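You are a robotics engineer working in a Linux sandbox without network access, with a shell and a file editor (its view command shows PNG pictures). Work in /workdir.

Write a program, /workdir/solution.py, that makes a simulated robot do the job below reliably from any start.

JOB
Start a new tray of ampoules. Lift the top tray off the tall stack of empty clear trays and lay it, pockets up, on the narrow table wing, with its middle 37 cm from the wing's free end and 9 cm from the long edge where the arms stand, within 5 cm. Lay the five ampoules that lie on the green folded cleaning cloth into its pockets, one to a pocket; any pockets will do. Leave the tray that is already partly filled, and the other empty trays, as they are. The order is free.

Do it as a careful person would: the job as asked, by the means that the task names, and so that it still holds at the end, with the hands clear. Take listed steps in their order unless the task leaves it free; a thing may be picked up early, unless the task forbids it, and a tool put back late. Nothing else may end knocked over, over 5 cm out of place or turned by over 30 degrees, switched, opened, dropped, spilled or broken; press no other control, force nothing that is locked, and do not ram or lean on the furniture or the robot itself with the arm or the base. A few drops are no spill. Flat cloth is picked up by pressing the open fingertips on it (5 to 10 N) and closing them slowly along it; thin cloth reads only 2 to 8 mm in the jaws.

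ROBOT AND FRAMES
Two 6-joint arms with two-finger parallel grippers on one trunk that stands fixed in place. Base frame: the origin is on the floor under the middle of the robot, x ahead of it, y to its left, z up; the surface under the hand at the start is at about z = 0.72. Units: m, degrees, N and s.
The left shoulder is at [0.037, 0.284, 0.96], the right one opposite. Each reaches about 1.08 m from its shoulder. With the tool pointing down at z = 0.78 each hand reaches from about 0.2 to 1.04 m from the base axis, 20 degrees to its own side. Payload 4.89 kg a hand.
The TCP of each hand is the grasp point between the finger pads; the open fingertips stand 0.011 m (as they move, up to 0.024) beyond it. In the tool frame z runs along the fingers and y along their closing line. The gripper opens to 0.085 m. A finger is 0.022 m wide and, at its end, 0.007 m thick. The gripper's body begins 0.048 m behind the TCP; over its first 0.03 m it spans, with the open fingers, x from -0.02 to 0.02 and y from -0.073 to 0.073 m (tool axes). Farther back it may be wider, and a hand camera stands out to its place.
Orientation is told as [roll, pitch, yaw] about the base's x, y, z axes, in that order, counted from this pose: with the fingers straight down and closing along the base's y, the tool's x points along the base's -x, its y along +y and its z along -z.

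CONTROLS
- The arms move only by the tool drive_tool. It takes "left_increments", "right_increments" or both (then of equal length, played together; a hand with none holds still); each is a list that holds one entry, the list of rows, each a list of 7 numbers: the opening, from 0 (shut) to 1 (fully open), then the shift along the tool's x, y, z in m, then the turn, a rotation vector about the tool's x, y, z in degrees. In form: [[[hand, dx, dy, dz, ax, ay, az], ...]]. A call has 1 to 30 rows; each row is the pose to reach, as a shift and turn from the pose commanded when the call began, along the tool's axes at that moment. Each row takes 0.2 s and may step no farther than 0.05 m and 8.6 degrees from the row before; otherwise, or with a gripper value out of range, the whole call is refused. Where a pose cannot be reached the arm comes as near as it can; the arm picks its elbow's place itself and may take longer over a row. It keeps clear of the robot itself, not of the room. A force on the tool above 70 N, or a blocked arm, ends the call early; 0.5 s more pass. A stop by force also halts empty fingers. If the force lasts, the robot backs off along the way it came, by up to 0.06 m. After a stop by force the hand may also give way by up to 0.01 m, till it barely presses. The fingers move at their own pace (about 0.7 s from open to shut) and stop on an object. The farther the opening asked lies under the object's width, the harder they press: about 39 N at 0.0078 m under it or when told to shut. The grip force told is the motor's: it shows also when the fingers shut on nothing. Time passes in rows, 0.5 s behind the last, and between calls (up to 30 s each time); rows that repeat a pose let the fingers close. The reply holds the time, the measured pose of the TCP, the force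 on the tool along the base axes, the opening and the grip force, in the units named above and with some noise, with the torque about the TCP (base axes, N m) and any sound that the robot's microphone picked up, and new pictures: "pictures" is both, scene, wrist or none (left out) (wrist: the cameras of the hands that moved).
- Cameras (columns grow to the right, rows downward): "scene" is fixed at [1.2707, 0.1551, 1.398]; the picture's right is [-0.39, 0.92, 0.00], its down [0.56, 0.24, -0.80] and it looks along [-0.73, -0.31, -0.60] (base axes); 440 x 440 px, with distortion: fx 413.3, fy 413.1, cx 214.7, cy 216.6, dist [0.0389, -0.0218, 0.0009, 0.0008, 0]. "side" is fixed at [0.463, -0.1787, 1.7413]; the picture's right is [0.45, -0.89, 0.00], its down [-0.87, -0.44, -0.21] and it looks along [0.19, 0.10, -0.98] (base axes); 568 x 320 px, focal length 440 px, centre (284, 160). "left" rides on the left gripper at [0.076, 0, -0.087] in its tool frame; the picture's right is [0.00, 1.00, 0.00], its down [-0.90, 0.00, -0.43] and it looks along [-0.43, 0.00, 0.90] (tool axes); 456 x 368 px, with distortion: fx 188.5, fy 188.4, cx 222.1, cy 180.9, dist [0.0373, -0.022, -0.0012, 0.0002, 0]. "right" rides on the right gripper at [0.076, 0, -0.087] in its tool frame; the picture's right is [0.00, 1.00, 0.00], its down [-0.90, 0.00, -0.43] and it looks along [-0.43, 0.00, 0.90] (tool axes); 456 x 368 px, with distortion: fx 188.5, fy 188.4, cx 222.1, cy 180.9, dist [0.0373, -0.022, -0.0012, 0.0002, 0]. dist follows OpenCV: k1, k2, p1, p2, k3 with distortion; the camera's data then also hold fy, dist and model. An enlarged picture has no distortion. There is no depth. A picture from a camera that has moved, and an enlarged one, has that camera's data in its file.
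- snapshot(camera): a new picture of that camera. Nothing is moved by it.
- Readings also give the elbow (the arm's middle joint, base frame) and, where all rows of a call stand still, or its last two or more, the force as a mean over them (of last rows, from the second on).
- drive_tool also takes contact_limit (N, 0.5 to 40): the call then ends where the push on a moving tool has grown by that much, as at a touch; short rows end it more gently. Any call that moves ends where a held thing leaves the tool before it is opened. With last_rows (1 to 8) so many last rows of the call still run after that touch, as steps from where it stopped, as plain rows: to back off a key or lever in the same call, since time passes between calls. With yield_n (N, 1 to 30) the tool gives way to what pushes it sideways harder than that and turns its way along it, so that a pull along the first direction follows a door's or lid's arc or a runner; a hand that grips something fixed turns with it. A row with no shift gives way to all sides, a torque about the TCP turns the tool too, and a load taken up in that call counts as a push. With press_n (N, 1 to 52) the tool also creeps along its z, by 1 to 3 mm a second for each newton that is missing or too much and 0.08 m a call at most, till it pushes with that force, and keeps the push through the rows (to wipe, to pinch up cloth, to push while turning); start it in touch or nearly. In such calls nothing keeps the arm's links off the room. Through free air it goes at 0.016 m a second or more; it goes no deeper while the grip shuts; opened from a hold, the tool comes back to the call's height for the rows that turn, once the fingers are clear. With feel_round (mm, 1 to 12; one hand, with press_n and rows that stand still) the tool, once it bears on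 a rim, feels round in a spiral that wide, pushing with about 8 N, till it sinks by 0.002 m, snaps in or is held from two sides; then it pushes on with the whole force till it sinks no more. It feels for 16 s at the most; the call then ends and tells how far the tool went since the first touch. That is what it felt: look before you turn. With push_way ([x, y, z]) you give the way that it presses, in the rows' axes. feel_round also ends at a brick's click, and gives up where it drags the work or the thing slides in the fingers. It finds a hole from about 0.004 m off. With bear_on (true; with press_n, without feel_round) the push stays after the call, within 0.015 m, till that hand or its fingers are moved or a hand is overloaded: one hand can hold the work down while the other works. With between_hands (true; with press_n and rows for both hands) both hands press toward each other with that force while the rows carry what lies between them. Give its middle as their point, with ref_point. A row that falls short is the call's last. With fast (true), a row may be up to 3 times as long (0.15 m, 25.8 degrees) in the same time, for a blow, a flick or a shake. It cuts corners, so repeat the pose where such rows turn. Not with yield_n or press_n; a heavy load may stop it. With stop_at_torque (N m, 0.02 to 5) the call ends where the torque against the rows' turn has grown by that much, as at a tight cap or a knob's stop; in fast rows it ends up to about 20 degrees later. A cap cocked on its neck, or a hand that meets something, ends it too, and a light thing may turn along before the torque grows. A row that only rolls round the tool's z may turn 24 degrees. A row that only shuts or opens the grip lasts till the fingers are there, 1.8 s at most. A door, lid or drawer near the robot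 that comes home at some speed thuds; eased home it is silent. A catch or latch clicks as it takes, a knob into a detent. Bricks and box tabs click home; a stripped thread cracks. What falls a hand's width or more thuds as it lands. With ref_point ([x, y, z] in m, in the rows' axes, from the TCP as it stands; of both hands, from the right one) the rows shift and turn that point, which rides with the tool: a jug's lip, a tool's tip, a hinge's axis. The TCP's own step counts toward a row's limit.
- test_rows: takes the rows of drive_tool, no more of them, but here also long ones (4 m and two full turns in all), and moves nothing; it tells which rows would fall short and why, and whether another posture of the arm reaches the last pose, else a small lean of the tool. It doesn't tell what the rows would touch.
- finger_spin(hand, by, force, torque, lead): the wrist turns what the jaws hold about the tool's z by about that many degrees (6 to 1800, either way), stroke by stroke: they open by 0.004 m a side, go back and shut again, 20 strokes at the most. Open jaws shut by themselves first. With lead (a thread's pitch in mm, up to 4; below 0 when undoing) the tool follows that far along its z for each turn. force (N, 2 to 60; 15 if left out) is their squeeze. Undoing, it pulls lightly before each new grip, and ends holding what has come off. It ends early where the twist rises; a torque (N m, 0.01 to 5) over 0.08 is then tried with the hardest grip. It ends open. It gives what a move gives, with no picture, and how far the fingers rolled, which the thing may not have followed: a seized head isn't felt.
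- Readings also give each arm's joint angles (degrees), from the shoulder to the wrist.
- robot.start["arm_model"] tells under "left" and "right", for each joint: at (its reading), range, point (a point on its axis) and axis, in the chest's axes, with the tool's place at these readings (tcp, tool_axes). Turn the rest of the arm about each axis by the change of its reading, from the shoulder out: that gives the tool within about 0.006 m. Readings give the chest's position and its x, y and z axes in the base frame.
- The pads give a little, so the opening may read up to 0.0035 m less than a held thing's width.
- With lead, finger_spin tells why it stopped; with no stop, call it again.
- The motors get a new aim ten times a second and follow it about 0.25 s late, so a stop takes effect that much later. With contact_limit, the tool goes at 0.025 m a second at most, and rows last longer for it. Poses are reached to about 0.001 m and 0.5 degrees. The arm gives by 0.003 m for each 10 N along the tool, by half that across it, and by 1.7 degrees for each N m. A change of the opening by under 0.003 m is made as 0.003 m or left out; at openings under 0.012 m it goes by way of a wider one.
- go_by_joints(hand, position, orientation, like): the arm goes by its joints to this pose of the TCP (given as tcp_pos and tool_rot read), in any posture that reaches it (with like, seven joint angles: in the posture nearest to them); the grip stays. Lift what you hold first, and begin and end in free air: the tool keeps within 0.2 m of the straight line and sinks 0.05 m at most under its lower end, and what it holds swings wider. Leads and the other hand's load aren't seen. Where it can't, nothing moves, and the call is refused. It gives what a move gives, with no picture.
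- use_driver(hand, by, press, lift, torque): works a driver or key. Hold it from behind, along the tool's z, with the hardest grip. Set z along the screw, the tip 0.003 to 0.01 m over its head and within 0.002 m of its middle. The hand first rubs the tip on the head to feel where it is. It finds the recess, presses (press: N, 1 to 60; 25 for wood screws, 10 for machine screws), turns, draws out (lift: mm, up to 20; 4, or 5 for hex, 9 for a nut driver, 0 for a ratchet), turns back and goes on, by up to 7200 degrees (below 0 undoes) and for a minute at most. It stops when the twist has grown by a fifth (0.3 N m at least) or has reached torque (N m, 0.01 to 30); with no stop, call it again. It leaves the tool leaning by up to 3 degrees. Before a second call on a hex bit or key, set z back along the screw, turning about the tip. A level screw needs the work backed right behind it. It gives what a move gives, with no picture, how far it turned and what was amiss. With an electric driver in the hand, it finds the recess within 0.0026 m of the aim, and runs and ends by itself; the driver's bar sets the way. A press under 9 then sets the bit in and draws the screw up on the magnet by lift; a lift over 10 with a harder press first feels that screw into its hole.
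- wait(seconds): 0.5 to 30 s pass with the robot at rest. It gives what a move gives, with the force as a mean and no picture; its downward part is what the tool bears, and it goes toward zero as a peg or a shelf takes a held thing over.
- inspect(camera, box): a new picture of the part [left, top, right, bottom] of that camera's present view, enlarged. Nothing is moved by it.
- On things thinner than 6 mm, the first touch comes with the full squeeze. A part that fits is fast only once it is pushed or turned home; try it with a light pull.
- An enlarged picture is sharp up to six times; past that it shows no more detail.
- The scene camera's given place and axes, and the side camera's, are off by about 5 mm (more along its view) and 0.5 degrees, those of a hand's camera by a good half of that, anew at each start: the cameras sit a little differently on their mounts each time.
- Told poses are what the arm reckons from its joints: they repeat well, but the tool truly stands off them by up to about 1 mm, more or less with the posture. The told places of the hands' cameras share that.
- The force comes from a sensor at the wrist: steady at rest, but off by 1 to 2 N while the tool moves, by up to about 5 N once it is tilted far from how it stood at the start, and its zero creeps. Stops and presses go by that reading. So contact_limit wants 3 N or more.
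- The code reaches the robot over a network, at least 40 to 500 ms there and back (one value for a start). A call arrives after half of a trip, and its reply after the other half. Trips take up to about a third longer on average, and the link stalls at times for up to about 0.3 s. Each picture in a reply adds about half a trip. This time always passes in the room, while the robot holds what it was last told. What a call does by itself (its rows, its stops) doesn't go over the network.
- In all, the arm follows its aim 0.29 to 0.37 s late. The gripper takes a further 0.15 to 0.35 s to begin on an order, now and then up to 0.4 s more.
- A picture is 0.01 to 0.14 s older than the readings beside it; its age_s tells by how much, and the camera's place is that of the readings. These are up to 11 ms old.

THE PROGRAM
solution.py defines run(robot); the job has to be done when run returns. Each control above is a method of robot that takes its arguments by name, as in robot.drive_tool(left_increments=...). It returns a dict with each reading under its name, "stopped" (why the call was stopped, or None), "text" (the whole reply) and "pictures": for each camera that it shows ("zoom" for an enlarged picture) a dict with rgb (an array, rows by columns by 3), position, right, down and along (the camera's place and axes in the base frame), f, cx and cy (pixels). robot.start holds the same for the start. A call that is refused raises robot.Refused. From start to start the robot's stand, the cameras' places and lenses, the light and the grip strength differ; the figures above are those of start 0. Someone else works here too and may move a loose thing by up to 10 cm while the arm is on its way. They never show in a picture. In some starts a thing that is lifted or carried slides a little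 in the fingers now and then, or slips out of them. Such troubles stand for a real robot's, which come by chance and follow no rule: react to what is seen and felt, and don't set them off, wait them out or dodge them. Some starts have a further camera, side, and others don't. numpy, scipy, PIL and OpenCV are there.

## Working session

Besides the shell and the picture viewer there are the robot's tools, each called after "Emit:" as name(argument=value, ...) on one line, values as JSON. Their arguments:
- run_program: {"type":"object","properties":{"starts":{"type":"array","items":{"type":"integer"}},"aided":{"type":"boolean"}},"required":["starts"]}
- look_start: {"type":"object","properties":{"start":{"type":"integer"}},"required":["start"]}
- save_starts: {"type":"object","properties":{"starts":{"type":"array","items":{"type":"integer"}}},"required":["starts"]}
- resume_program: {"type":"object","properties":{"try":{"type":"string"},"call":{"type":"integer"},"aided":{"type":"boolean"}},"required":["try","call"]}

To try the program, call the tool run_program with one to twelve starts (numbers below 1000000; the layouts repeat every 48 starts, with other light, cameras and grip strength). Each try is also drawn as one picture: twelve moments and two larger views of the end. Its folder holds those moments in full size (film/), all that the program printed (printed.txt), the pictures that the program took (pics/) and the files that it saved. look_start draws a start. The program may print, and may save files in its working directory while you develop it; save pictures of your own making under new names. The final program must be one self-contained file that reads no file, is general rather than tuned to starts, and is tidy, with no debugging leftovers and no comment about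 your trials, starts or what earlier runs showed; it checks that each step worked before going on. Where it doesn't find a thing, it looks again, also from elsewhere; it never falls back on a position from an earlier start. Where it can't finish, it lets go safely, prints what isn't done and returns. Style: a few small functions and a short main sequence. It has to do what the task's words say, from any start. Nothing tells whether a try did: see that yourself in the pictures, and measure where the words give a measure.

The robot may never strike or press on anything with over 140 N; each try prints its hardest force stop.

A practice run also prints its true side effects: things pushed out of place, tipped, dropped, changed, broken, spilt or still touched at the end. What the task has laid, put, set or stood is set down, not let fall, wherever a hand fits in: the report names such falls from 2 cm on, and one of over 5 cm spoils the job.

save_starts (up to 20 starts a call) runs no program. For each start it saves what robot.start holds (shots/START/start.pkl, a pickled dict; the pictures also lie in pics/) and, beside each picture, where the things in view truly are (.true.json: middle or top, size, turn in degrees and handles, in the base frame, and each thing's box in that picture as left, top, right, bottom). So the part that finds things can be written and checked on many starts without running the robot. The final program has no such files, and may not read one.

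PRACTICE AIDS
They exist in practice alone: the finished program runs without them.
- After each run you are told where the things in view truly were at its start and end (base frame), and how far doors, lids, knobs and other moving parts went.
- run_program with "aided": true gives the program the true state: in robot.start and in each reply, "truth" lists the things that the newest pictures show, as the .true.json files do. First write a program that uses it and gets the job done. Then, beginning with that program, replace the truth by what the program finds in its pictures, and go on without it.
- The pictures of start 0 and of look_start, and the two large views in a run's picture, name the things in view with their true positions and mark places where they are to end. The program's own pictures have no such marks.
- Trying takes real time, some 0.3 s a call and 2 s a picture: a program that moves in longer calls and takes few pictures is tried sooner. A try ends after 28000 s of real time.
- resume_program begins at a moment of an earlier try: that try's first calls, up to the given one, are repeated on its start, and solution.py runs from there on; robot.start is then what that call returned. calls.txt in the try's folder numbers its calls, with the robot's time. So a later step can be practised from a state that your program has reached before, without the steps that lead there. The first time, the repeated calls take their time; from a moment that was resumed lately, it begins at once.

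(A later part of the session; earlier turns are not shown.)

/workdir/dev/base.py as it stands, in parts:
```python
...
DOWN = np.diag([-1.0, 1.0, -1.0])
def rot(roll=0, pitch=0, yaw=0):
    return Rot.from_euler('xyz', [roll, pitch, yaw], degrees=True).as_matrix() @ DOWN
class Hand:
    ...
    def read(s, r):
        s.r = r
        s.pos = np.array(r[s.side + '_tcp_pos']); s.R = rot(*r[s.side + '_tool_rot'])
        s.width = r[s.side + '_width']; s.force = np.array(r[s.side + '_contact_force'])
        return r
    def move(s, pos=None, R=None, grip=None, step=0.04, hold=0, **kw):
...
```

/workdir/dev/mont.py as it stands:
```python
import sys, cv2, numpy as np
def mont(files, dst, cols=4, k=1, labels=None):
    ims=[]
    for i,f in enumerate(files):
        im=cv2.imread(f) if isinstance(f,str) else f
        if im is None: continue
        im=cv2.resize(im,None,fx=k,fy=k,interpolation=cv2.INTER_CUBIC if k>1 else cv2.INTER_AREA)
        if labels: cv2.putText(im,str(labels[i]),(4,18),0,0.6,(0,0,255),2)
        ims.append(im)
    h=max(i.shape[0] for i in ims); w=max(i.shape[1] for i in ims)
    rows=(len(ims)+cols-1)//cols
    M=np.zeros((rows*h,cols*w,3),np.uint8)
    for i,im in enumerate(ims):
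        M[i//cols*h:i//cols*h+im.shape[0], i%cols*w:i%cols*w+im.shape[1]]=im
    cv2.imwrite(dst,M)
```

Emit:
run_program(starts=[1,3,5,7,8,9,11,12], aided=true)

```text
start 1: the program ran to its end; ended at 232 s after 134 calls; force stops 0; side effects: none; picture: runs/012_start1/film.png
truly, at the start (base frame, m): empty ampoule tray middle [0.906, -0.079, 0.771], turned -88.0 degrees; narrow table wing top [0.79, -0.03, 0.72], turned -90.0 degrees; ampoule middle [0.736, 0.095, 0.745], turned -90.0 degrees; empty ampoule tray top [0.906, -0.079, 0.768], turned -88.0 degrees; ampoule middle [0.736, 0.14, 0.745], turned -90.0 degrees; ampoule middle [0.736, 0.185, 0.745], turned -90.0 degrees; ampoule middle [0.736, 0.23, 0.745], turned -90.0 degrees; ampoule middle [0.796, 0.16, 0.745], turned -90.0 degrees; long carton flap middle [0.746, -0.378, 0.798], turned to 204.1 degrees (shut 0.0, open 170.0); ampoule middle [0.775, -0.154, 0.726], turned -87.0 degrees; ampoule middle [0.774, -0.141, 0.726], turned -87.0 degrees; ampoule middle [0.773, -0.128, 0.726], turned -87.0 degrees; begun ampoule tray middle [0.774, -0.148, 0.723], turned -87.0 degrees; ampoule middle [0.773, -0.115, 0.726], turned -87.0 degrees; ampoule middle [0.772, -0.102, 0.726], turned -87.0 degrees; ampoule middle [0.771, -0.089, 0.726], turned -87.0 degrees
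truly, at the end (base frame, m): empty ampoule tray middle [0.805, -0.074, 0.73], turned -89.0 degrees; narrow table wing top [0.79, -0.03, 0.72], turned -90.0 degrees; ampoule middle [0.679, -0.128, 0.725], turned -90.0 degrees; empty ampoule tray top [0.804, -0.074, 0.728], turned -89.0 degrees; ampoule middle [0.682, -0.05, 0.725], turned -90.0 degrees; ampoule middle [0.736, 0.185, 0.745], turned -90.0 degrees; ampoule middle [0.683, -0.102, 0.725], turned -90.0 degrees; ampoule middle [0.678, -0.077, 0.725], turned -90.0 degrees; empty ampoule tray middle [0.904, -0.08, 0.764], turned -88.0 degrees; empty ampoule tray middle [0.904, -0.08, 0.757], turned -89.0 degrees; ampoule middle [0.772, -0.089, 0.726], turned -87.0 degrees; empty ampoule tray middle [0.902, -0.08, 0.75], turned -88.0 degrees; ampoule middle [0.773, -0.102, 0.726], turned -87.0 degrees; ampoule middle [0.773, -0.115, 0.726], turned -87.0 degrees; empty ampoule tray middle [0.901, -0.08, 0.743], turned -88.0 degrees; ampoule middle [0.773, -0.128, 0.726], turned -87.0 degrees
truly, parts that move: long carton flap turns from 0 (shut) to 170 (open) degrees: 204.1 at the start, 204.1 to 204.1 on the way, 204.1 at the end; short carton flap turns from 0 (shut) to 170 (open) degrees: 3.9 at the start, 3.9 to 3.9 on the way, 3.9 at the end; carton side panel turns from 86 (shut) to 0 (open) degrees: 0.9 at the start, 0.9 to 0.9 on the way, 0.9 at the end; carton front panel turns from 86 (shut) to 0 (open) degrees: 0.9 at the start, 0.9 to 0.9 on the way, 0.9 at the end; carton end flap turns from 0 (shut) to 92 (open) degrees: 0 at the start, 0 to 0 on the way, 0 at the end; carton side panel turns from 86 (shut) to 0 (open) degrees: 0.9 at the start, 0.9 to 0.9 on the way, 0.9 at the end; carton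 side panel turns from 86 (shut) to 0 (open) degrees: 0.9 at the start, 0.9 to 0.9 on the way, 0.9 at the end

start 3: the program ran to its end; ended at 183 s after 128 calls; force stops 0; side effects: none; picture: runs/012_start3/film.png
truly, at the start (base frame, m): empty ampoule tray middle [0.906, -0.129, 0.771], turned -88.0 degrees; narrow table wing top [0.79, -0.08, 0.72], turned -90.0 degrees; ampoule middle [0.736, 0.045, 0.745], turned -90.0 degrees; empty ampoule tray top [0.906, -0.129, 0.768], turned -88.0 degrees; ampoule middle [0.736, 0.09, 0.745], turned -90.0 degrees; ampoule middle [0.736, 0.135, 0.745], turned -90.0 degrees; ampoule middle [0.736, 0.18, 0.745], turned -90.0 degrees; ampoule middle [0.796, 0.11, 0.745], turned -90.0 degrees; long carton flap middle [0.746, -0.428, 0.798], turned to 204.1 degrees (shut 0.0, open 170.0); folded cleaning cloth middle [0.73, 0.11, 0.73], turned -90.0 degrees; ampoule middle [0.775, -0.204, 0.726], turned -87.0 degrees; ampoule middle [0.774, -0.191, 0.726], turned -87.0 degrees; ampoule middle [0.773, -0.178, 0.726], turned -87.0 degrees; begun ampoule tray middle [0.774, -0.198, 0.723], turned -87.0 degrees; ampoule middle [0.773, -0.165, 0.726], turned -87.0 degrees; ampoule middle [0.772, -0.152, 0.726], turned -87.0 degrees
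truly, at the end (base frame, m): empty ampoule tray middle [0.681, -0.12, 0.723], turned -90.0 degrees; narrow table wing top [0.79, -0.08, 0.72], turned -90.0 degrees; ampoule middle [0.681, -0.178, 0.726], turned -90.0 degrees; empty ampoule tray top [0.681, -0.12, 0.721], turned -90.0 degrees; ampoule middle [0.681, -0.101, 0.726], turned -90.0 degrees; ampoule middle [0.736, 0.135, 0.745], turned -90.0 degrees; ampoule middle [0.681, -0.153, 0.726], turned -90.0 degrees; ampoule middle [0.678, -0.126, 0.728], turned -89.0 degrees; empty ampoule tray middle [0.904, -0.13, 0.764], turned -88.0 degrees; empty ampoule tray middle [0.904, -0.13, 0.757], turned -89.0 degrees; ampoule middle [0.771, -0.139, 0.726], turned -87.0 degrees; ampoule middle [0.772, -0.152, 0.726], turned -87.0 degrees; empty ampoule tray middle [0.902, -0.13, 0.75], turned -88.0 degrees; ampoule middle [0.773, -0.165, 0.726], turned -87.0 degrees; empty ampoule tray middle [0.901, -0.13, 0.743], turned -88.0 degrees; ampoule middle [0.773, -0.178, 0.726], turned -87.0 degrees
truly, parts that move: long carton flap turns from 0 (shut) to 170 (open) degrees: 204.1 at the start, 204.1 to 204.1 on the way, 204.1 at the end; short carton flap turns from 0 (shut) to 170 (open) degrees: 3.9 at the start, 3.9 to 3.9 on the way, 3.9 at the end; carton side panel turns from 86 (shut) to 0 (open) degrees: 0.9 at the start, 0.9 to 0.9 on the way, 0.9 at the end; carton front panel turns from 86 (shut) to 0 (open) degrees: 0.9 at the start, 0.9 to 0.9 on the way, 0.9 at the end; carton end flap turns from 0 (shut) to 92 (open) degrees: 0 at the start, 0 to 0 on the way, 0 at the end

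start 5: the program ran to its end; ended at 178 s after 126 calls; force stops 0; side effects: none; picture: runs/012_start5/film.png
truly, at the start (base frame, m): empty ampoule tray middle [0.856, -0.129, 0.771], turned -88.0 degrees; narrow table wing top [0.74, -0.08, 0.72], turned -90.0 degrees; ampoule middle [0.686, 0.045, 0.745], turned -90.0 degrees; empty ampoule tray top [0.856, -0.129, 0.768], turned -88.0 degrees; ampoule middle [0.686, 0.09, 0.745], turned -90.0 degrees; ampoule middle [0.686, 0.135, 0.745], turned -90.0 degrees; ampoule middle [0.686, 0.18, 0.745], turned -90.0 degrees; ampoule middle [0.746, 0.11, 0.745], turned -90.0 degrees; ampoule middle [0.723, -0.178, 0.726], turned -87.0 degrees; ampoule middle [0.724, -0.191, 0.726], turned -87.0 degrees; ampoule middle [0.723, -0.165, 0.726], turned -87.0 degrees; ampoule middle [0.725, -0.204, 0.726], turned -87.0 degrees; ampoule middle [0.722, -0.152, 0.726], turned -87.0 degrees; ampoule middle [0.721, -0.139, 0.726], turned -87.0 degrees; begun ampoule tray middle [0.724, -0.198, 0.723], turned -87.0 degrees; long carton flap middle [0.696, -0.428, 0.798], turned to 204.1 degrees (shut 0.0, open 170.0)
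truly, at the end (base frame, m): empty ampoule tray middle [0.63, -0.12, 0.723], turned -90.0 degrees; narrow table wing top [0.74, -0.08, 0.72], turned -90.0 degrees; ampoule middle [0.631, -0.179, 0.726], turned -90.0 degrees; empty ampoule tray top [0.63, -0.12, 0.721], turned -90.0 degrees; ampoule middle [0.631, -0.101, 0.726], turned -90.0 degrees; ampoule middle [0.686, 0.135, 0.745], turned -90.0 degrees; ampoule middle [0.629, -0.153, 0.726], turned -90.0 degrees; ampoule middle [0.628, -0.127, 0.728], turned -90.0 degrees; empty ampoule tray middle [0.854, -0.129, 0.764], turned -88.0 degrees; empty ampoule tray middle [0.854, -0.13, 0.757], turned -89.0 degrees; ampoule middle [0.721, -0.139, 0.726], turned -87.0 degrees; ampoule middle [0.722, -0.152, 0.726], turned -87.0 degrees; empty ampoule tray middle [0.852, -0.13, 0.75], turned -88.0 degrees; ampoule middle [0.723, -0.165, 0.726], turned -87.0 degrees; empty ampoule tray middle [0.851, -0.13, 0.743], turned -88.0 degrees; ampoule middle [0.723, -0.178, 0.726], turned -87.0 degrees
truly, parts that move: long carton flap turns from 0 (shut) to 170 (open) degrees: 204.1 at the start, 204.1 to 204.1 on the way, 204.1 at the end; short carton flap turns from 0 (shut) to 170 (open) degrees: 3.9 at the start, 3.9 to 3.9 on the way, 3.9 at the end; carton end flap turns from 0 (shut) to 92 (open) degrees: 0 at the start, 0 to 0 on the way, 0 at the end; carton side panel turns from 86 (shut) to 0 (open) degrees: 0.9 at the start, 0.9 to 0.9 on the way, 0.9 at the end; carton side panel turns from 86 (shut) to 0 (open) degrees: 0.9 at the start, 0.9 to 0.9 on the way, 0.9 at the end; carton front panel turns from 86 (shut) to 0 (open) degrees: 0.9 at the start, 0.9 to 0.9 on the way, 0.9 at the end; carton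 side panel turns from 86 (shut) to 0 (open) degrees: 0.9 at the start, 0.9 to 0.9 on the way, 0.9 at the end

start 7: the program ran to its end; ended at 213 s after 134 calls; force stops 0; side effects: none; picture: runs/012_start7/film.png
truly, at the start (base frame, m): empty ampoule tray middle [0.906, -0.079, 0.771], turned -88.0 degrees; narrow table wing top [0.79, -0.03, 0.72], turned -90.0 degrees; ampoule middle [0.736, 0.095, 0.745], turned -90.0 degrees; empty ampoule tray top [0.906, -0.079, 0.768], turned -88.0 degrees; ampoule middle [0.736, 0.14, 0.745], turned -90.0 degrees; ampoule middle [0.736, 0.185, 0.745], turned -90.0 degrees; ampoule middle [0.736, 0.23, 0.745], turned -90.0 degrees; ampoule middle [0.796, 0.16, 0.745], turned -90.0 degrees; long carton flap middle [0.746, -0.378, 0.798], turned to 204.1 degrees (shut 0.0, open 170.0); folded cleaning cloth middle [0.73, 0.16, 0.73], turned -90.0 degrees; ampoule middle [0.775, -0.154, 0.726], turned -87.0 degrees; ampoule middle [0.774, -0.141, 0.726], turned -87.0 degrees; begun ampoule tray middle [0.774, -0.148, 0.723], turned -87.0 degrees; ampoule middle [0.773, -0.128, 0.726], turned -87.0 degrees; ampoule middle [0.773, -0.115, 0.726], turned -87.0 degrees; empty ampoule tray middle [0.839, -0.252, 0.73], turned -179.0 degrees
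truly, at the end (base frame, m): empty ampoule tray middle [0.681, -0.069, 0.723], turned -90.0 degrees; narrow table wing top [0.79, -0.03, 0.72], turned -90.0 degrees; ampoule middle [0.68, -0.128, 0.726], turned -90.0 degrees; empty ampoule tray top [0.681, -0.069, 0.721], turned -90.0 degrees; ampoule middle [0.68, -0.05, 0.726], turned -90.0 degrees; ampoule middle [0.736, 0.185, 0.745], turned -90.0 degrees; ampoule middle [0.682, -0.102, 0.726], turned -90.0 degrees; ampoule middle [0.679, -0.076, 0.728], turned -90.0 degrees; empty ampoule tray middle [0.904, -0.08, 0.764], turned -88.0 degrees; empty ampoule tray middle [0.904, -0.08, 0.757], turned -89.0 degrees; ampoule middle [0.771, -0.089, 0.726], turned -87.0 degrees; ampoule middle [0.772, -0.102, 0.726], turned -87.0 degrees; empty ampoule tray middle [0.902, -0.08, 0.75], turned -88.0 degrees; ampoule middle [0.773, -0.115, 0.726], turned -87.0 degrees; empty ampoule tray middle [0.901, -0.08, 0.743], turned -88.0 degrees; ampoule middle [0.773, -0.128, 0.726], turned -87.0 degrees
truly, parts that move: long carton flap turns from 0 (shut) to 170 (open) degrees: 204.1 at the start, 204.1 to 204.1 on the way, 204.1 at the end; short carton flap turns from 0 (shut) to 170 (open) degrees: 3.9 at the start, 3.9 to 3.9 on the way, 3.9 at the end; carton side panel turns from 86 (shut) to 0 (open) degrees: 0.9 at the start, 0.9 to 0.9 on the way, 0.9 at the end; carton end flap turns from 0 (shut) to 92 (open) degrees: 0 at the start, 0 to 0 on the way, 0 at the end; carton front panel turns from 86 (shut) to 0 (open) degrees: 0.9 at the start, 0.9 to 0.9 on the way, 0.9 at the end

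start 8: the program ran to its end; ended at 169 s after 132 calls; force stops 0; side effects: none; picture: runs/012_start8/film.png
truly, at the start (base frame, m): empty ampoule tray middle [0.806, -0.079, 0.771], turned -88.0 degrees; narrow table wing top [0.69, -0.03, 0.72], turned -90.0 degrees; ampoule middle [0.636, 0.095, 0.745], turned -90.0 degrees; empty ampoule tray top [0.806, -0.079, 0.768], turned -88.0 degrees; ampoule middle [0.636, 0.14, 0.745], turned -90.0 degrees; ampoule middle [0.636, 0.185, 0.745], turned -90.0 degrees; ampoule middle [0.636, 0.23, 0.745], turned -90.0 degrees; ampoule middle [0.696, 0.16, 0.745], turned -90.0 degrees; long carton flap middle [0.646, -0.378, 0.798], turned to 204.1 degrees (shut 0.0, open 170.0); empty ampoule tray middle [0.739, -0.252, 0.73], turned -179.0 degrees; ampoule middle [0.694, -0.461, 0.781], turned 138.0 degrees; ampoule middle [0.679, -0.46, 0.779], turned -40.0 degrees; empty ampoule tray middle [0.74, -0.252, 0.723], turned -178.0 degrees; ampoule middle [0.779, -0.476, 0.779], turned 90.0 degrees; ampoule middle [0.727, -0.482, 0.78], turned -178.0 degrees; ampoule middle [0.678, -0.473, 0.776], turned -42.0 degrees
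truly, at the end (base frame, m): empty ampoule tray middle [0.58, -0.071, 0.723], turned -90.0 degrees; narrow table wing top [0.69, -0.03, 0.72], turned -90.0 degrees; ampoule middle [0.58, -0.129, 0.726], turned -90.0 degrees; empty ampoule tray top [0.58, -0.071, 0.721], turned -90.0 degrees; ampoule middle [0.581, -0.051, 0.726], turned -90.0 degrees; ampoule middle [0.636, 0.185, 0.745], turned -90.0 degrees; ampoule middle [0.581, -0.103, 0.726], turned -90.0 degrees; ampoule middle [0.578, -0.077, 0.728], turned -90.0 degrees; empty ampoule tray middle [0.804, -0.079, 0.764], turned -88.0 degrees; empty ampoule tray middle [0.804, -0.08, 0.757], turned -89.0 degrees; ampoule middle [0.671, -0.089, 0.726], turned -87.0 degrees; ampoule middle [0.672, -0.102, 0.726], turned -87.0 degrees; empty ampoule tray middle [0.802, -0.08, 0.75], turned -88.0 degrees; ampoule middle [0.673, -0.115, 0.726], turned -87.0 degrees; empty ampoule tray middle [0.801, -0.08, 0.743], turned -88.0 degrees; ampoule middle [0.673, -0.128, 0.726], turned -87.0 degrees
truly, parts that move: long carton flap turns from 0 (shut) to 170 (open) degrees: 204.1 at the start, 204.1 to 204.1 on the way, 204.1 at the end; short carton flap turns from 0 (shut) to 170 (open) degrees: 3.9 at the start, 3.9 to 3.9 on the way, 3.9 at the end; carton side panel turns from 86 (shut) to 0 (open) degrees: 0.9 at the start, 0.9 to 0.9 on the way, 0.9 at the end; carton front panel turns from 86 (shut) to 0 (open) degrees: 0.9 at the start, 0.9 to 0.9 on the way, 0.9 at the end; carton end flap turns from 0 (shut) to 92 (open) degrees: 0 at the start, 0 to 0 on the way, 0 at the end; carton side panel turns from 86 (shut) to 0 (open) degrees: 0.9 at the start, 0.9 to 0.9 on the way, 0.9 at the end; carton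 side panel turns from 86 (shut) to 0 (open) degrees: 0.9 at the start, 0.9 to 0.9 on the way, 0.9 at the end

start 9: the program ran to its end; ended at 183 s after 132 calls; force stops 0; side effects: none; picture: runs/012_start9/film.png
truly, at the start (base frame, m): empty ampoule tray middle [0.906, -0.129, 0.771], turned -88.0 degrees; narrow table wing top [0.79, -0.08, 0.72], turned -90.0 degrees; ampoule middle [0.736, 0.045, 0.745], turned -90.0 degrees; empty ampoule tray top [0.906, -0.129, 0.768], turned -88.0 degrees; ampoule middle [0.736, 0.09, 0.745], turned -90.0 degrees; ampoule middle [0.736, 0.135, 0.745], turned -90.0 degrees; ampoule middle [0.736, 0.18, 0.745], turned -90.0 degrees; ampoule middle [0.796, 0.11, 0.745], turned -90.0 degrees; long carton flap middle [0.746, -0.428, 0.798], turned to 204.1 degrees (shut 0.0, open 170.0); ampoule middle [0.667, -0.5, 0.774], turned 80.0 degrees; ampoule middle [0.679, -0.493, 0.769], turned -90.0 degrees; folded cleaning cloth middle [0.73, 0.11, 0.73], turned -90.0 degrees; ampoule middle [0.704, -0.517, 0.779], turned 79.0 degrees; ampoule middle [0.692, -0.508, 0.769], turned -86.0 degrees; ampoule middle [0.732, -0.499, 0.769], turned -102.0 degrees; ampoule middle [0.626, -0.52, 0.769], turned 163.0 degrees
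truly, at the end (base frame, m): empty ampoule tray middle [0.681, -0.121, 0.723], turned -90.0 degrees; narrow table wing top [0.79, -0.08, 0.72], turned -90.0 degrees; ampoule middle [0.68, -0.179, 0.726], turned -90.0 degrees; empty ampoule tray top [0.681, -0.121, 0.721], turned -90.0 degrees; ampoule middle [0.681, -0.101, 0.726], turned -90.0 degrees; ampoule middle [0.736, 0.135, 0.745], turned -90.0 degrees; ampoule middle [0.682, -0.153, 0.726], turned -90.0 degrees; ampoule middle [0.679, -0.127, 0.728], turned -91.0 degrees; empty ampoule tray middle [0.905, -0.13, 0.764], turned -88.0 degrees; empty ampoule tray middle [0.904, -0.13, 0.757], turned -89.0 degrees; ampoule middle [0.771, -0.139, 0.726], turned -87.0 degrees; ampoule middle [0.772, -0.152, 0.726], turned -87.0 degrees; empty ampoule tray middle [0.902, -0.13, 0.75], turned -88.0 degrees; ampoule middle [0.773, -0.165, 0.726], turned -87.0 degrees; empty ampoule tray middle [0.902, -0.13, 0.743], turned -88.0 degrees; ampoule middle [0.773, -0.178, 0.726], turned -87.0 degrees
truly, parts that move: long carton flap turns from 0 (shut) to 170 (open) degrees: 204.1 at the start, 204.1 to 204.1 on the way, 204.1 at the end; carton end flap turns from 0 (shut) to 92 (open) degrees: 0 at the start, 0 to 0 on the way, 0 at the end; short carton flap turns from 0 (shut) to 170 (open) degrees: 3.9 at the start, 3.9 to 3.9 on the way, 3.9 at the end; carton side panel turns from 86 (shut) to 0 (open) degrees: 0.9 at the start, 0.9 to 0.9 on the way, 0.9 at the end; carton front panel turns from 86 (shut) to 0 (open) degrees: 0.9 at the start, 0.9 to 0.9 on the way, 0.9 at the end; carton side panel turns from 86 (shut) to 0 (open) degrees: 0.9 at the start, 0.9 to 0.9 on the way, 0.9 at the end; carton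 side panel turns from 86 (shut) to 0 (open) degrees: 0.9 at the start, 0.9 to 0.9 on the way, 0.9 at the end

start 11: the program ran to its end; ended at 193 s after 118 calls; force stops 0; side effects: none; picture: runs/012_start11/film.png
truly, at the start (base frame, m): empty ampoule tray middle [0.856, -0.129, 0.771], turned -88.0 degrees; narrow table wing top [0.74, -0.08, 0.72], turned -90.0 degrees; ampoule middle [0.686, 0.045, 0.745], turned -90.0 degrees; empty ampoule tray top [0.856, -0.129, 0.768], turned -88.0 degrees; ampoule middle [0.686, 0.09, 0.745], turned -90.0 degrees; ampoule middle [0.686, 0.135, 0.745], turned -90.0 degrees; ampoule middle [0.686, 0.18, 0.745], turned -90.0 degrees; ampoule middle [0.746, 0.11, 0.745], turned -90.0 degrees; ampoule middle [0.723, -0.165, 0.726], turned -87.0 degrees; ampoule middle [0.723, -0.178, 0.726], turned -87.0 degrees; ampoule middle [0.722, -0.152, 0.726], turned -87.0 degrees; ampoule middle [0.724, -0.191, 0.726], turned -87.0 degrees; ampoule middle [0.721, -0.139, 0.726], turned -87.0 degrees; ampoule middle [0.725, -0.204, 0.726], turned -87.0 degrees; begun ampoule tray middle [0.724, -0.198, 0.723], turned -87.0 degrees; folded cleaning cloth middle [0.68, 0.11, 0.73], turned -90.0 degrees
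truly, at the end (base frame, m): empty ampoule tray middle [0.63, -0.12, 0.723], turned -90.0 degrees; narrow table wing top [0.74, -0.08, 0.72], turned -90.0 degrees; ampoule middle [0.629, -0.179, 0.726], turned -90.0 degrees; empty ampoule tray top [0.63, -0.12, 0.721], turned -90.0 degrees; ampoule middle [0.631, -0.101, 0.726], turned -90.0 degrees; ampoule middle [0.686, 0.135, 0.745], turned -90.0 degrees; ampoule middle [0.629, -0.153, 0.726], turned -90.0 degrees; ampoule middle [0.628, -0.127, 0.728], turned -91.0 degrees; empty ampoule tray middle [0.854, -0.129, 0.764], turned -88.0 degrees; empty ampoule tray middle [0.854, -0.13, 0.757], turned -89.0 degrees; ampoule middle [0.721, -0.139, 0.726], turned -87.0 degrees; empty ampoule tray middle [0.852, -0.13, 0.75], turned -88.0 degrees; ampoule middle [0.722, -0.152, 0.726], turned -87.0 degrees; ampoule middle [0.723, -0.165, 0.726], turned -87.0 degrees; empty ampoule tray middle [0.851, -0.13, 0.743], turned -88.0 degrees; ampoule middle [0.723, -0.178, 0.726], turned -87.0 degrees
truly, parts that move: short carton flap turns from 0 (shut) to 170 (open) degrees: 3.9 at the start, 3.9 to 3.9 on the way, 3.9 at the end; long carton flap turns from 0 (shut) to 170 (open) degrees: 204.1 at the start, 204.1 to 204.1 on the way, 204.1 at the end; carton side panel turns from 86 (shut) to 0 (open) degrees: 0.9 at the start, 0.9 to 0.9 on the way, 0.9 at the end; carton front panel turns from 86 (shut) to 0 (open) degrees: 0.9 at the start, 0.9 to 0.9 on the way, 0.9 at the end; carton end flap turns from 0 (shut) to 92 (open) degrees: 0 at the start, 0 to 0 on the way, 0 at the end; carton end flap turns from 0 (shut) to 92 (open) degrees: 0 at the start, 0 to 0 on the way, 0 at the end; carton side panel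 turns from 86 (shut) to 0 (open) degrees: 0.9 at the start, 0.9 to 0.9 on the way, 0.9 at the end; carton side panel turns from 86 (shut) to 0 (open) degrees: 0.9 at the start, 0.9 to 0.9 on the way, 0.9 at the end

start 12: the program ran to its end; ended at 185 s after 130 calls; force stops 0; side effects: none; picture: runs/012_start12/film.png
truly, at the start (base frame, m): empty ampoule tray middle [0.806, -0.179, 0.771], turned -88.0 degrees; narrow table wing top [0.69, -0.13, 0.72], turned -90.0 degrees; ampoule middle [0.636, -0.005, 0.745], turned -90.0 degrees; empty ampoule tray top [0.806, -0.179, 0.768], turned -88.0 degrees; ampoule middle [0.636, 0.04, 0.745], turned -90.0 degrees; ampoule middle [0.636, 0.085, 0.745], turned -90.0 degrees; ampoule middle [0.636, 0.13, 0.745], turned -90.0 degrees; ampoule middle [0.696, 0.06, 0.745], turned -90.0 degrees; folded cleaning cloth middle [0.63, 0.06, 0.73], turned -90.0 degrees; long carton flap middle [0.646, -0.478, 0.798], turned to 204.1 degrees (shut 0.0, open 170.0); ampoule middle [0.675, -0.254, 0.726], turned -87.0 degrees; ampoule middle [0.674, -0.241, 0.726], turned -87.0 degrees; begun ampoule tray middle [0.674, -0.248, 0.723], turned -87.0 degrees; ampoule middle [0.673, -0.228, 0.726], turned -87.0 degrees; ampoule middle [0.673, -0.215, 0.726], turned -87.0 degrees; empty ampoule tray middle [0.739, -0.352, 0.73], turned -179.0 degrees
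truly, at the end (base frame, m): empty ampoule tray middle [0.58, -0.17, 0.723], turned -90.0 degrees; narrow table wing top [0.69, -0.13, 0.72], turned -90.0 degrees; ampoule middle [0.579, -0.228, 0.726], turned -90.0 degrees; empty ampoule tray top [0.58, -0.17, 0.721], turned -90.0 degrees; ampoule middle [0.581, -0.15, 0.726], turned -90.0 degrees; ampoule middle [0.636, 0.085, 0.745], turned -90.0 degrees; ampoule middle [0.58, -0.202, 0.726], turned -90.0 degrees; ampoule middle [0.579, -0.176, 0.726], turned -90.0 degrees; empty ampoule tray middle [0.804, -0.18, 0.764], turned -88.0 degrees; empty ampoule tray middle [0.804, -0.18, 0.757], turned -89.0 degrees; ampoule middle [0.671, -0.189, 0.726], turned -87.0 degrees; ampoule middle [0.672, -0.202, 0.726], turned -87.0 degrees; empty ampoule tray middle [0.802, -0.18, 0.75], turned -88.0 degrees; ampoule middle [0.673, -0.215, 0.726], turned -87.0 degrees; empty ampoule tray middle [0.801, -0.18, 0.743], turned -88.0 degrees; ampoule middle [0.673, -0.228, 0.726], turned -87.0 degrees
truly, parts that move: long carton flap turns from 0 (shut) to 170 (open) degrees: 204.1 at the start, 204.1 to 204.1 on the way, 204.1 at the end; carton side panel turns from 86 (shut) to 0 (open) degrees: 0.9 at the start, 0.9 to 0.9 on the way, 0.9 at the end; carton end flap turns from 0 (shut) to 92 (open) degrees: 0 at the start, 0 to 0 on the way, 0 at the end; carton front panel turns from 86 (shut) to 0 (open) degrees: 0.9 at the start, 0.9 to 0.9 on the way, 0.9 at the end; short carton flap turns from 0 (shut) to 170 (open) degrees: 3.9 at the start, 3.9 to 3.9 on the way, 3.9 at the end; carton side panel turns from 86 (shut) to 0 (open) degrees: 0.9 at the start, 0.9 to 0.9 on the way, 0.9 at the end; carton end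 flap turns from 0 (shut) to 92 (open) degrees: 0 at the start, 0 to 0 on the way, 0 at the end; carton end flap turns from 0 (shut) to 92 (open) degrees: 0 at the start, 0 to 0 on the way, 0 at the end
```

```bash
cd /workdir; python3 - <<'E'
import pickle,sys,numpy as np
sys.path.insert(0,'dev')
from mont import *
for s in (1,3,8,11):
    D=pickle.load(open(f'runs/012_start{s}/data.pkl','rb'))
    print(s, D['touchL'][0][2],D['touchR'][0][2],D['laid']-D['o']); print('  '+'\n  '.join(D['log'][:5]))
D=pickle.load(open(f'runs/012_start1/data.pkl','rb'))
for k in ('held0','held1','laid0','search'):
    print(k,D[k]['width'],D[k]['tcp'],[(t['centre'],t['yaw'],t['tilt']) for t in D[k]['truth'] if t['name']=='empty ampoule tray' and 'centre' in t][:1])
N=['overL','stack0','stack2','held0','held1','search']
mont([D[k]['rgb'][...,::-1].copy() for k in N],'view/m1.png',3,1.2,N)
E
sed -n 20,45p runs/012_start1/calls.txt | tr '\n' ';'
```

```text
1 0.731 0.7315 [-0.1102 -0.04    0.0205]
  [[0.7, 0.3, -0.2], [-0.5, -0.1, -0.7], [0.4, 0.2, 0.7], [-0.2, -0.2, -0.6]]
  [[0.6, 0.1, 0.1], [-0.6, 0.4, 0.1], [-0.1, -0.8, 0.1], [0.6, 0.6, -0.8]]
  grip 101.5 0.0106 19.0
  [[0.4, 0.3, 0.5], [-0.8, -0.4, 0.2], [0.3, 0.3, -0.5], [0.2, 0.3, 0.4]]
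  touch [ 0.4  0.1 -1.6]
3 0.7308 0.7309 [-0.11   -0.0401  0.027 ]
  [[0.1, 0.5, -0.8], [0.6, -0.7, 0.1], [-0.0, 0.7, 0.3], [0.4, -0.5, 0.2]]
  [[0.0, 0.3, 0.2], [0.1, 0.3, 0.4], [0.6, -0.7, -0.8], [-0.3, 0.3, 0.5]]
  grip 82.7 0.0104 13.6
  [[-0.1, -0.1, 0.1]]
  touch [ 0.  -0.4  5.4]
8 0.7311 0.7311 [-0.1096 -0.0398  0.0214]
  [[-0.5, -0.3, -0.5], [0.5, -0.5, 0.7], [-0.4, 0.7, -0.5], [0.4, -0.2, -0.2]]
  [[0.3, -0.4, 0.0], [0.4, -0.1, 0.0], [-0.4, -0.1, 0.0], [0.8, 0.7, 0.2]]
  grip 76.0 0.0105 22.2
  [[0.1, 0.1, -0.4], [0.1, 0.1, -0.4], [0.0, 0.1, 0.6], [-0.1, 0.0, -0.4]]
  touch [0. 0. 4.]
11 0.7309 0.7307 [-0.1096 -0.0398  0.0219]
  [[-0.0, 0.2, 0.1]]
  [[-0.3, -0.3, -0.2], [0.5, 0.4, -0.2], [-0.3, -0.3, -0.1], [0.5, 0.3, -0.2]]
  grip 90.5 0.0104 11.3
  [[0.2, 0.0, 0.7], [0.1, -0.1, 0.0]]
  touch [-0.1 -0.1  3.8]
held0 0.0601 [ 0.9035 -0.0797  0.8034] [([0.905, -0.08, 0.786], -88.0, 4)]
held1 0.0545 [ 0.6801 -0.0698  0.7554] [([0.805, -0.074, 0.73], -89.0, 9)]
laid0 0.0851 [ 0.6253 -0.1199  0.8122] [([0.805, -0.074, 0.73], -89.0, 9)]
search 0.0848 [ 0.7809 -0.0194  0.9701] [([0.805, -0.074, 0.73], -89.0, 9)]
20 42.9 s inspect;21 44.9 s drive_tool;22 45.3 s inspect;23 47.0 s drive_tool;24 47.4 s inspect;25 49.2 s drive_tool;26 50.9 s drive_tool;27 52.2 s drive_tool;28 53.5 s drive_tool;29 54.8 s drive_tool;30 56.9 s drive_tool;31 58.8 s drive_tool;32 59.3 s inspect;33 62.0 s drive_tool;34 64.3 s drive_tool;35 64.7 s inspect;36 68.0 s drive_tool;37 70.1 s drive_tool;38 71.6 s drive_tool;39 73.5 s drive_tool;40 73.9 s inspect;41 76.0 s drive_tool;42 76.5 s inspect;43 80.2 s drive_tool;44 83.7 s drive_tool;45 87.4 s drive_tool;
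```

View /workdir/view/m1.png

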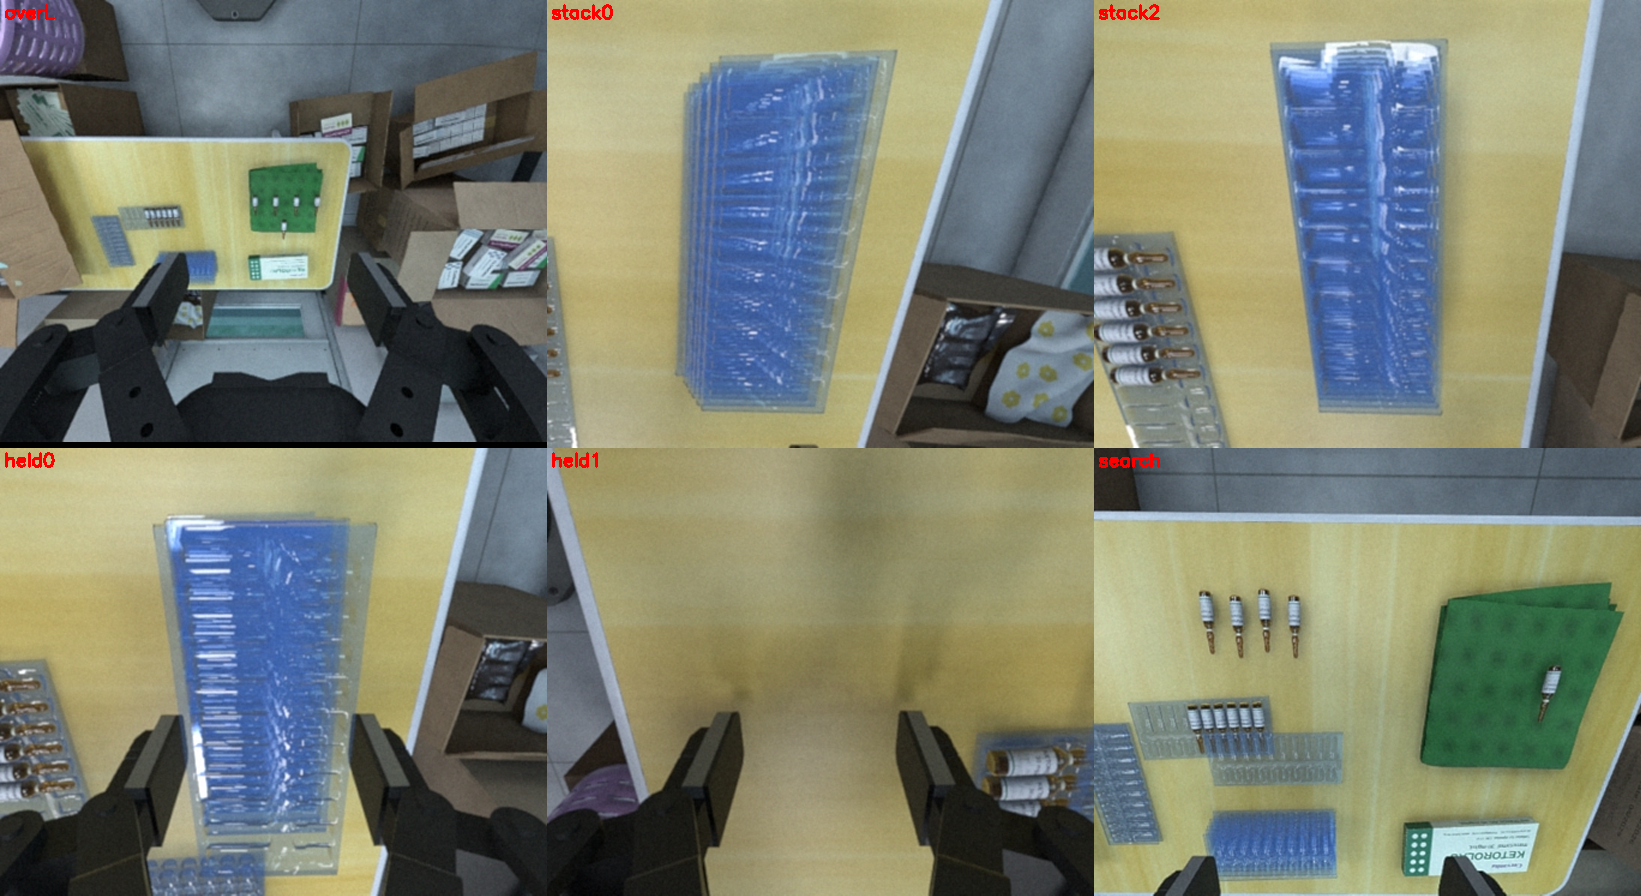

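```bash
cd /workdir; cat dev/base.py > solution.py; cat >> solution.py <<'E'
def run(robot):
    L = Hand(robot, 'left')
    L.move([0.58, -0.05, 0.80], rot(), grip=0.2)
    p0 = L.pos.copy(); cmd = np.zeros(3); out = []
    def go(tag, d, n=1, **k):
        nonlocal cmd
        d = np.array(d) / 1000
        rows = [[0.2, *(float(v) for v in DOWN.T @ d * i / n), 0, 0, 0] for i in range(1, n + 1)]
        L.read(robot.drive_tool(left_increments=[rows], **k)); cmd = cmd + d
        out.append(f"{tag} {np.round(1000 * (L.pos - p0 - cmd), 1).tolist()} {L.r['left_tool_rot']}")
    for i in range(3): go('zero', [0, 0, 0])
    L.read(robot.wait(seconds=2)); out.append(f'wait {np.round(1000 * (L.pos - p0 - cmd), 1)}')
    for i in range(8): go('x+.2', [0.2, 0, 0])
    for i in range(8): go('x-.2', [-0.2, 0, 0])
    for i in range(6): go('z-2', [0, 0, -2])
    for i in range(3): go('z+4', [0, 0, 4])
    for i in range(3): go('z-4cl', [0, 0, -4], 2, contact_limit=3)
    for i in range(4): go('x+-', [3 * (-1) ** i, 0, 0])
    open('log.txt', 'w').write('\n'.join(out))
E
```

```text
(no output)
```

Emit:
run_program(starts=[3], aided=true)

```text
start 3: the program ran to its end; ended at 41 s after 37 calls; force stops 0; side effects: none; picture: runs/013_start3/film.png
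truly, at the start (base frame, m): empty ampoule tray middle [0.906, -0.129, 0.771], turned -88.0 degrees; narrow table wing top [0.79, -0.08, 0.72], turned -90.0 degrees; ampoule middle [0.736, 0.045, 0.745], turned -90.0 degrees; empty ampoule tray top [0.906, -0.129, 0.768], turned -88.0 degrees; ampoule middle [0.736, 0.09, 0.745], turned -90.0 degrees; ampoule middle [0.736, 0.135, 0.745], turned -90.0 degrees; ampoule middle [0.736, 0.18, 0.745], turned -90.0 degrees; ampoule middle [0.796, 0.11, 0.745], turned -90.0 degrees; long carton flap middle [0.746, -0.428, 0.798], turned to 204.1 degrees (shut 0.0, open 170.0); folded cleaning cloth middle [0.73, 0.11, 0.73], turned -90.0 degrees; ampoule middle [0.775, -0.204, 0.726], turned -87.0 degrees; ampoule middle [0.774, -0.191, 0.726], turned -87.0 degrees; ampoule middle [0.773, -0.178, 0.726], turned -87.0 degrees; begun ampoule tray middle [0.774, -0.198, 0.723], turned -87.0 degrees; ampoule middle [0.773, -0.165, 0.726], turned -87.0 degrees; ampoule middle [0.772, -0.152, 0.726], turned -87.0 degrees
truly, at the end (base frame, m): empty ampoule tray middle [0.906, -0.129, 0.771], turned -88.0 degrees; narrow table wing top [0.79, -0.08, 0.72], turned -90.0 degrees; ampoule middle [0.736, 0.045, 0.745], turned -90.0 degrees; empty ampoule tray top [0.906, -0.129, 0.768], turned -88.0 degrees; ampoule middle [0.736, 0.09, 0.745], turned -90.0 degrees; ampoule middle [0.736, 0.135, 0.745], turned -90.0 degrees; ampoule middle [0.736, 0.18, 0.745], turned -90.0 degrees; ampoule middle [0.796, 0.11, 0.745], turned -90.0 degrees; ampoule middle [0.771, -0.139, 0.726], turned -87.0 degrees; ampoule middle [0.772, -0.152, 0.726], turned -87.0 degrees; folded cleaning cloth middle [0.73, 0.11, 0.73], turned -90.0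 degrees; ampoule middle [0.773, -0.165, 0.726], turned -87.0 degrees; ampoule middle [0.773, -0.178, 0.726], turned -87.0 degrees; ampoule middle [0.774, -0.191, 0.726], turned -87.0 degrees; ampoule middle [0.775, -0.204, 0.726], turned -87.0 degrees; begun ampoule tray middle [0.774, -0.198, 0.723], turned -87.0 degrees
truly, parts that move: long carton flap turns from 0 (shut) to 170 (open) degrees: 204.1 at the start, 204.1 to 204.1 on the way, 204.1 at the end
```

```bash
cd /workdir; cat runs/013_start3/log.txt; echo; python3 - <<'E'
import pickle,sys,numpy as np
sys.path.insert(0,'dev')
from mont import *
ims=[];lab=[]
for s in (3,5,7,9):
    D=pickle.load(open(f'runs/012_start{s}/data.pkl','rb'))
    for k in ('calL','held1','amp0a','hand1','hover2','end1'):
        ims.append(D[k]['rgb'][...,::-1].copy()); lab.append(f'{s}{k}')
mont(ims,'view/m1.png',6,0.7,lab)
E
```

```text
zero [0.0, 0.0, 0.0] [0.0, 0.1, 0.0]
zero [0.0, 0.0, 0.0] [0.0, 0.1, 0.0]
zero [0.0, 0.0, 0.0] [0.0, 0.1, 0.0]
wait [0. 0. 0.]
x+.2 [-0.2, 0.0, 0.0] [0.0, 0.1, 0.0]
x+.2 [-0.4, 0.0, 0.1] [0.0, 0.1, 0.0]
x+.2 [-0.5, 0.0, 0.1] [0.0, 0.1, 0.0]
x+.2 [-0.7, 0.0, 0.1] [0.0, 0.1, 0.0]
x+.2 [-0.1, 0.5, 0.0] [0.0, 0.1, 0.0]
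x+.2 [-0.3, 0.5, 0.1] [0.0, 0.1, 0.0]
x+.2 [-0.5, 0.4, 0.1] [0.0, 0.1, 0.0]
x+.2 [-0.7, 0.5, 0.1] [0.0, 0.1, 0.0]
x-.2 [-0.5, 0.4, 0.1] [0.0, 0.1, 0.0]
x-.2 [-0.3, 0.4, 0.1] [0.0, 0.1, 0.0]
x-.2 [-0.1, 0.5, 0.1] [0.0, 0.1, 0.0]
x-.2 [0.1, 0.5, 0.1] [0.0, 0.1, 0.0]
x-.2 [-0.5, -0.3, 0.1] [0.0, 0.1, 0.0]
x-.2 [-0.3, -0.2, 0.1] [0.0, 0.1, 0.0]
x-.2 [-0.1, -0.2, 0.1] [0.0, 0.1, 0.0]
x-.2 [0.1, -0.2, 0.1] [0.0, 0.1, 0.0]
z-2 [-0.1, -0.2, -0.0] [0.0, 0.1, 0.0]
z-2 [0.1, 0.0, -0.4] [0.0, 0.1, 0.0]
z-2 [-0.0, -0.2, -0.3] [0.0, 0.1, 0.0]
z-2 [-0.1, -0.2, -0.1] [0.0, 0.1, 0.0]
z-2 [0.1, -0.3, -0.0] [0.0, 0.1, 0.0]
z-2 [-0.0, -0.3, -0.1] [0.0, 0.1, 0.0]
z+4 [-0.2, -0.2, -0.4] [0.0, 0.1, 0.0]
z+4 [-0.0, -0.2, 0.1] [0.0, 0.1, 0.0]
z+4 [-0.1, -0.1, 0.1] [0.0, 0.1, 0.0]
z-4cl [-0.3, -0.2, 0.2] [0.0, 0.1, 0.0]
z-4cl [-0.2, -0.3, 0.1] [0.0, 0.1, 0.0]
z-4cl [-0.2, -0.3, 0.1] [0.0, 0.1, 0.0]
x+- [0.0, 0.3, 0.2] [0.0, 0.1, 0.0]
x+- [-0.1, -0.2, 0.3] [0.0, 0.1, 0.0]
x+- [-0.2, 0.0, 0.4] [0.0, 0.1, 0.0]
x+- [-0.5, -0.2, -0.7] [0.0, 0.1, 0.0]
```

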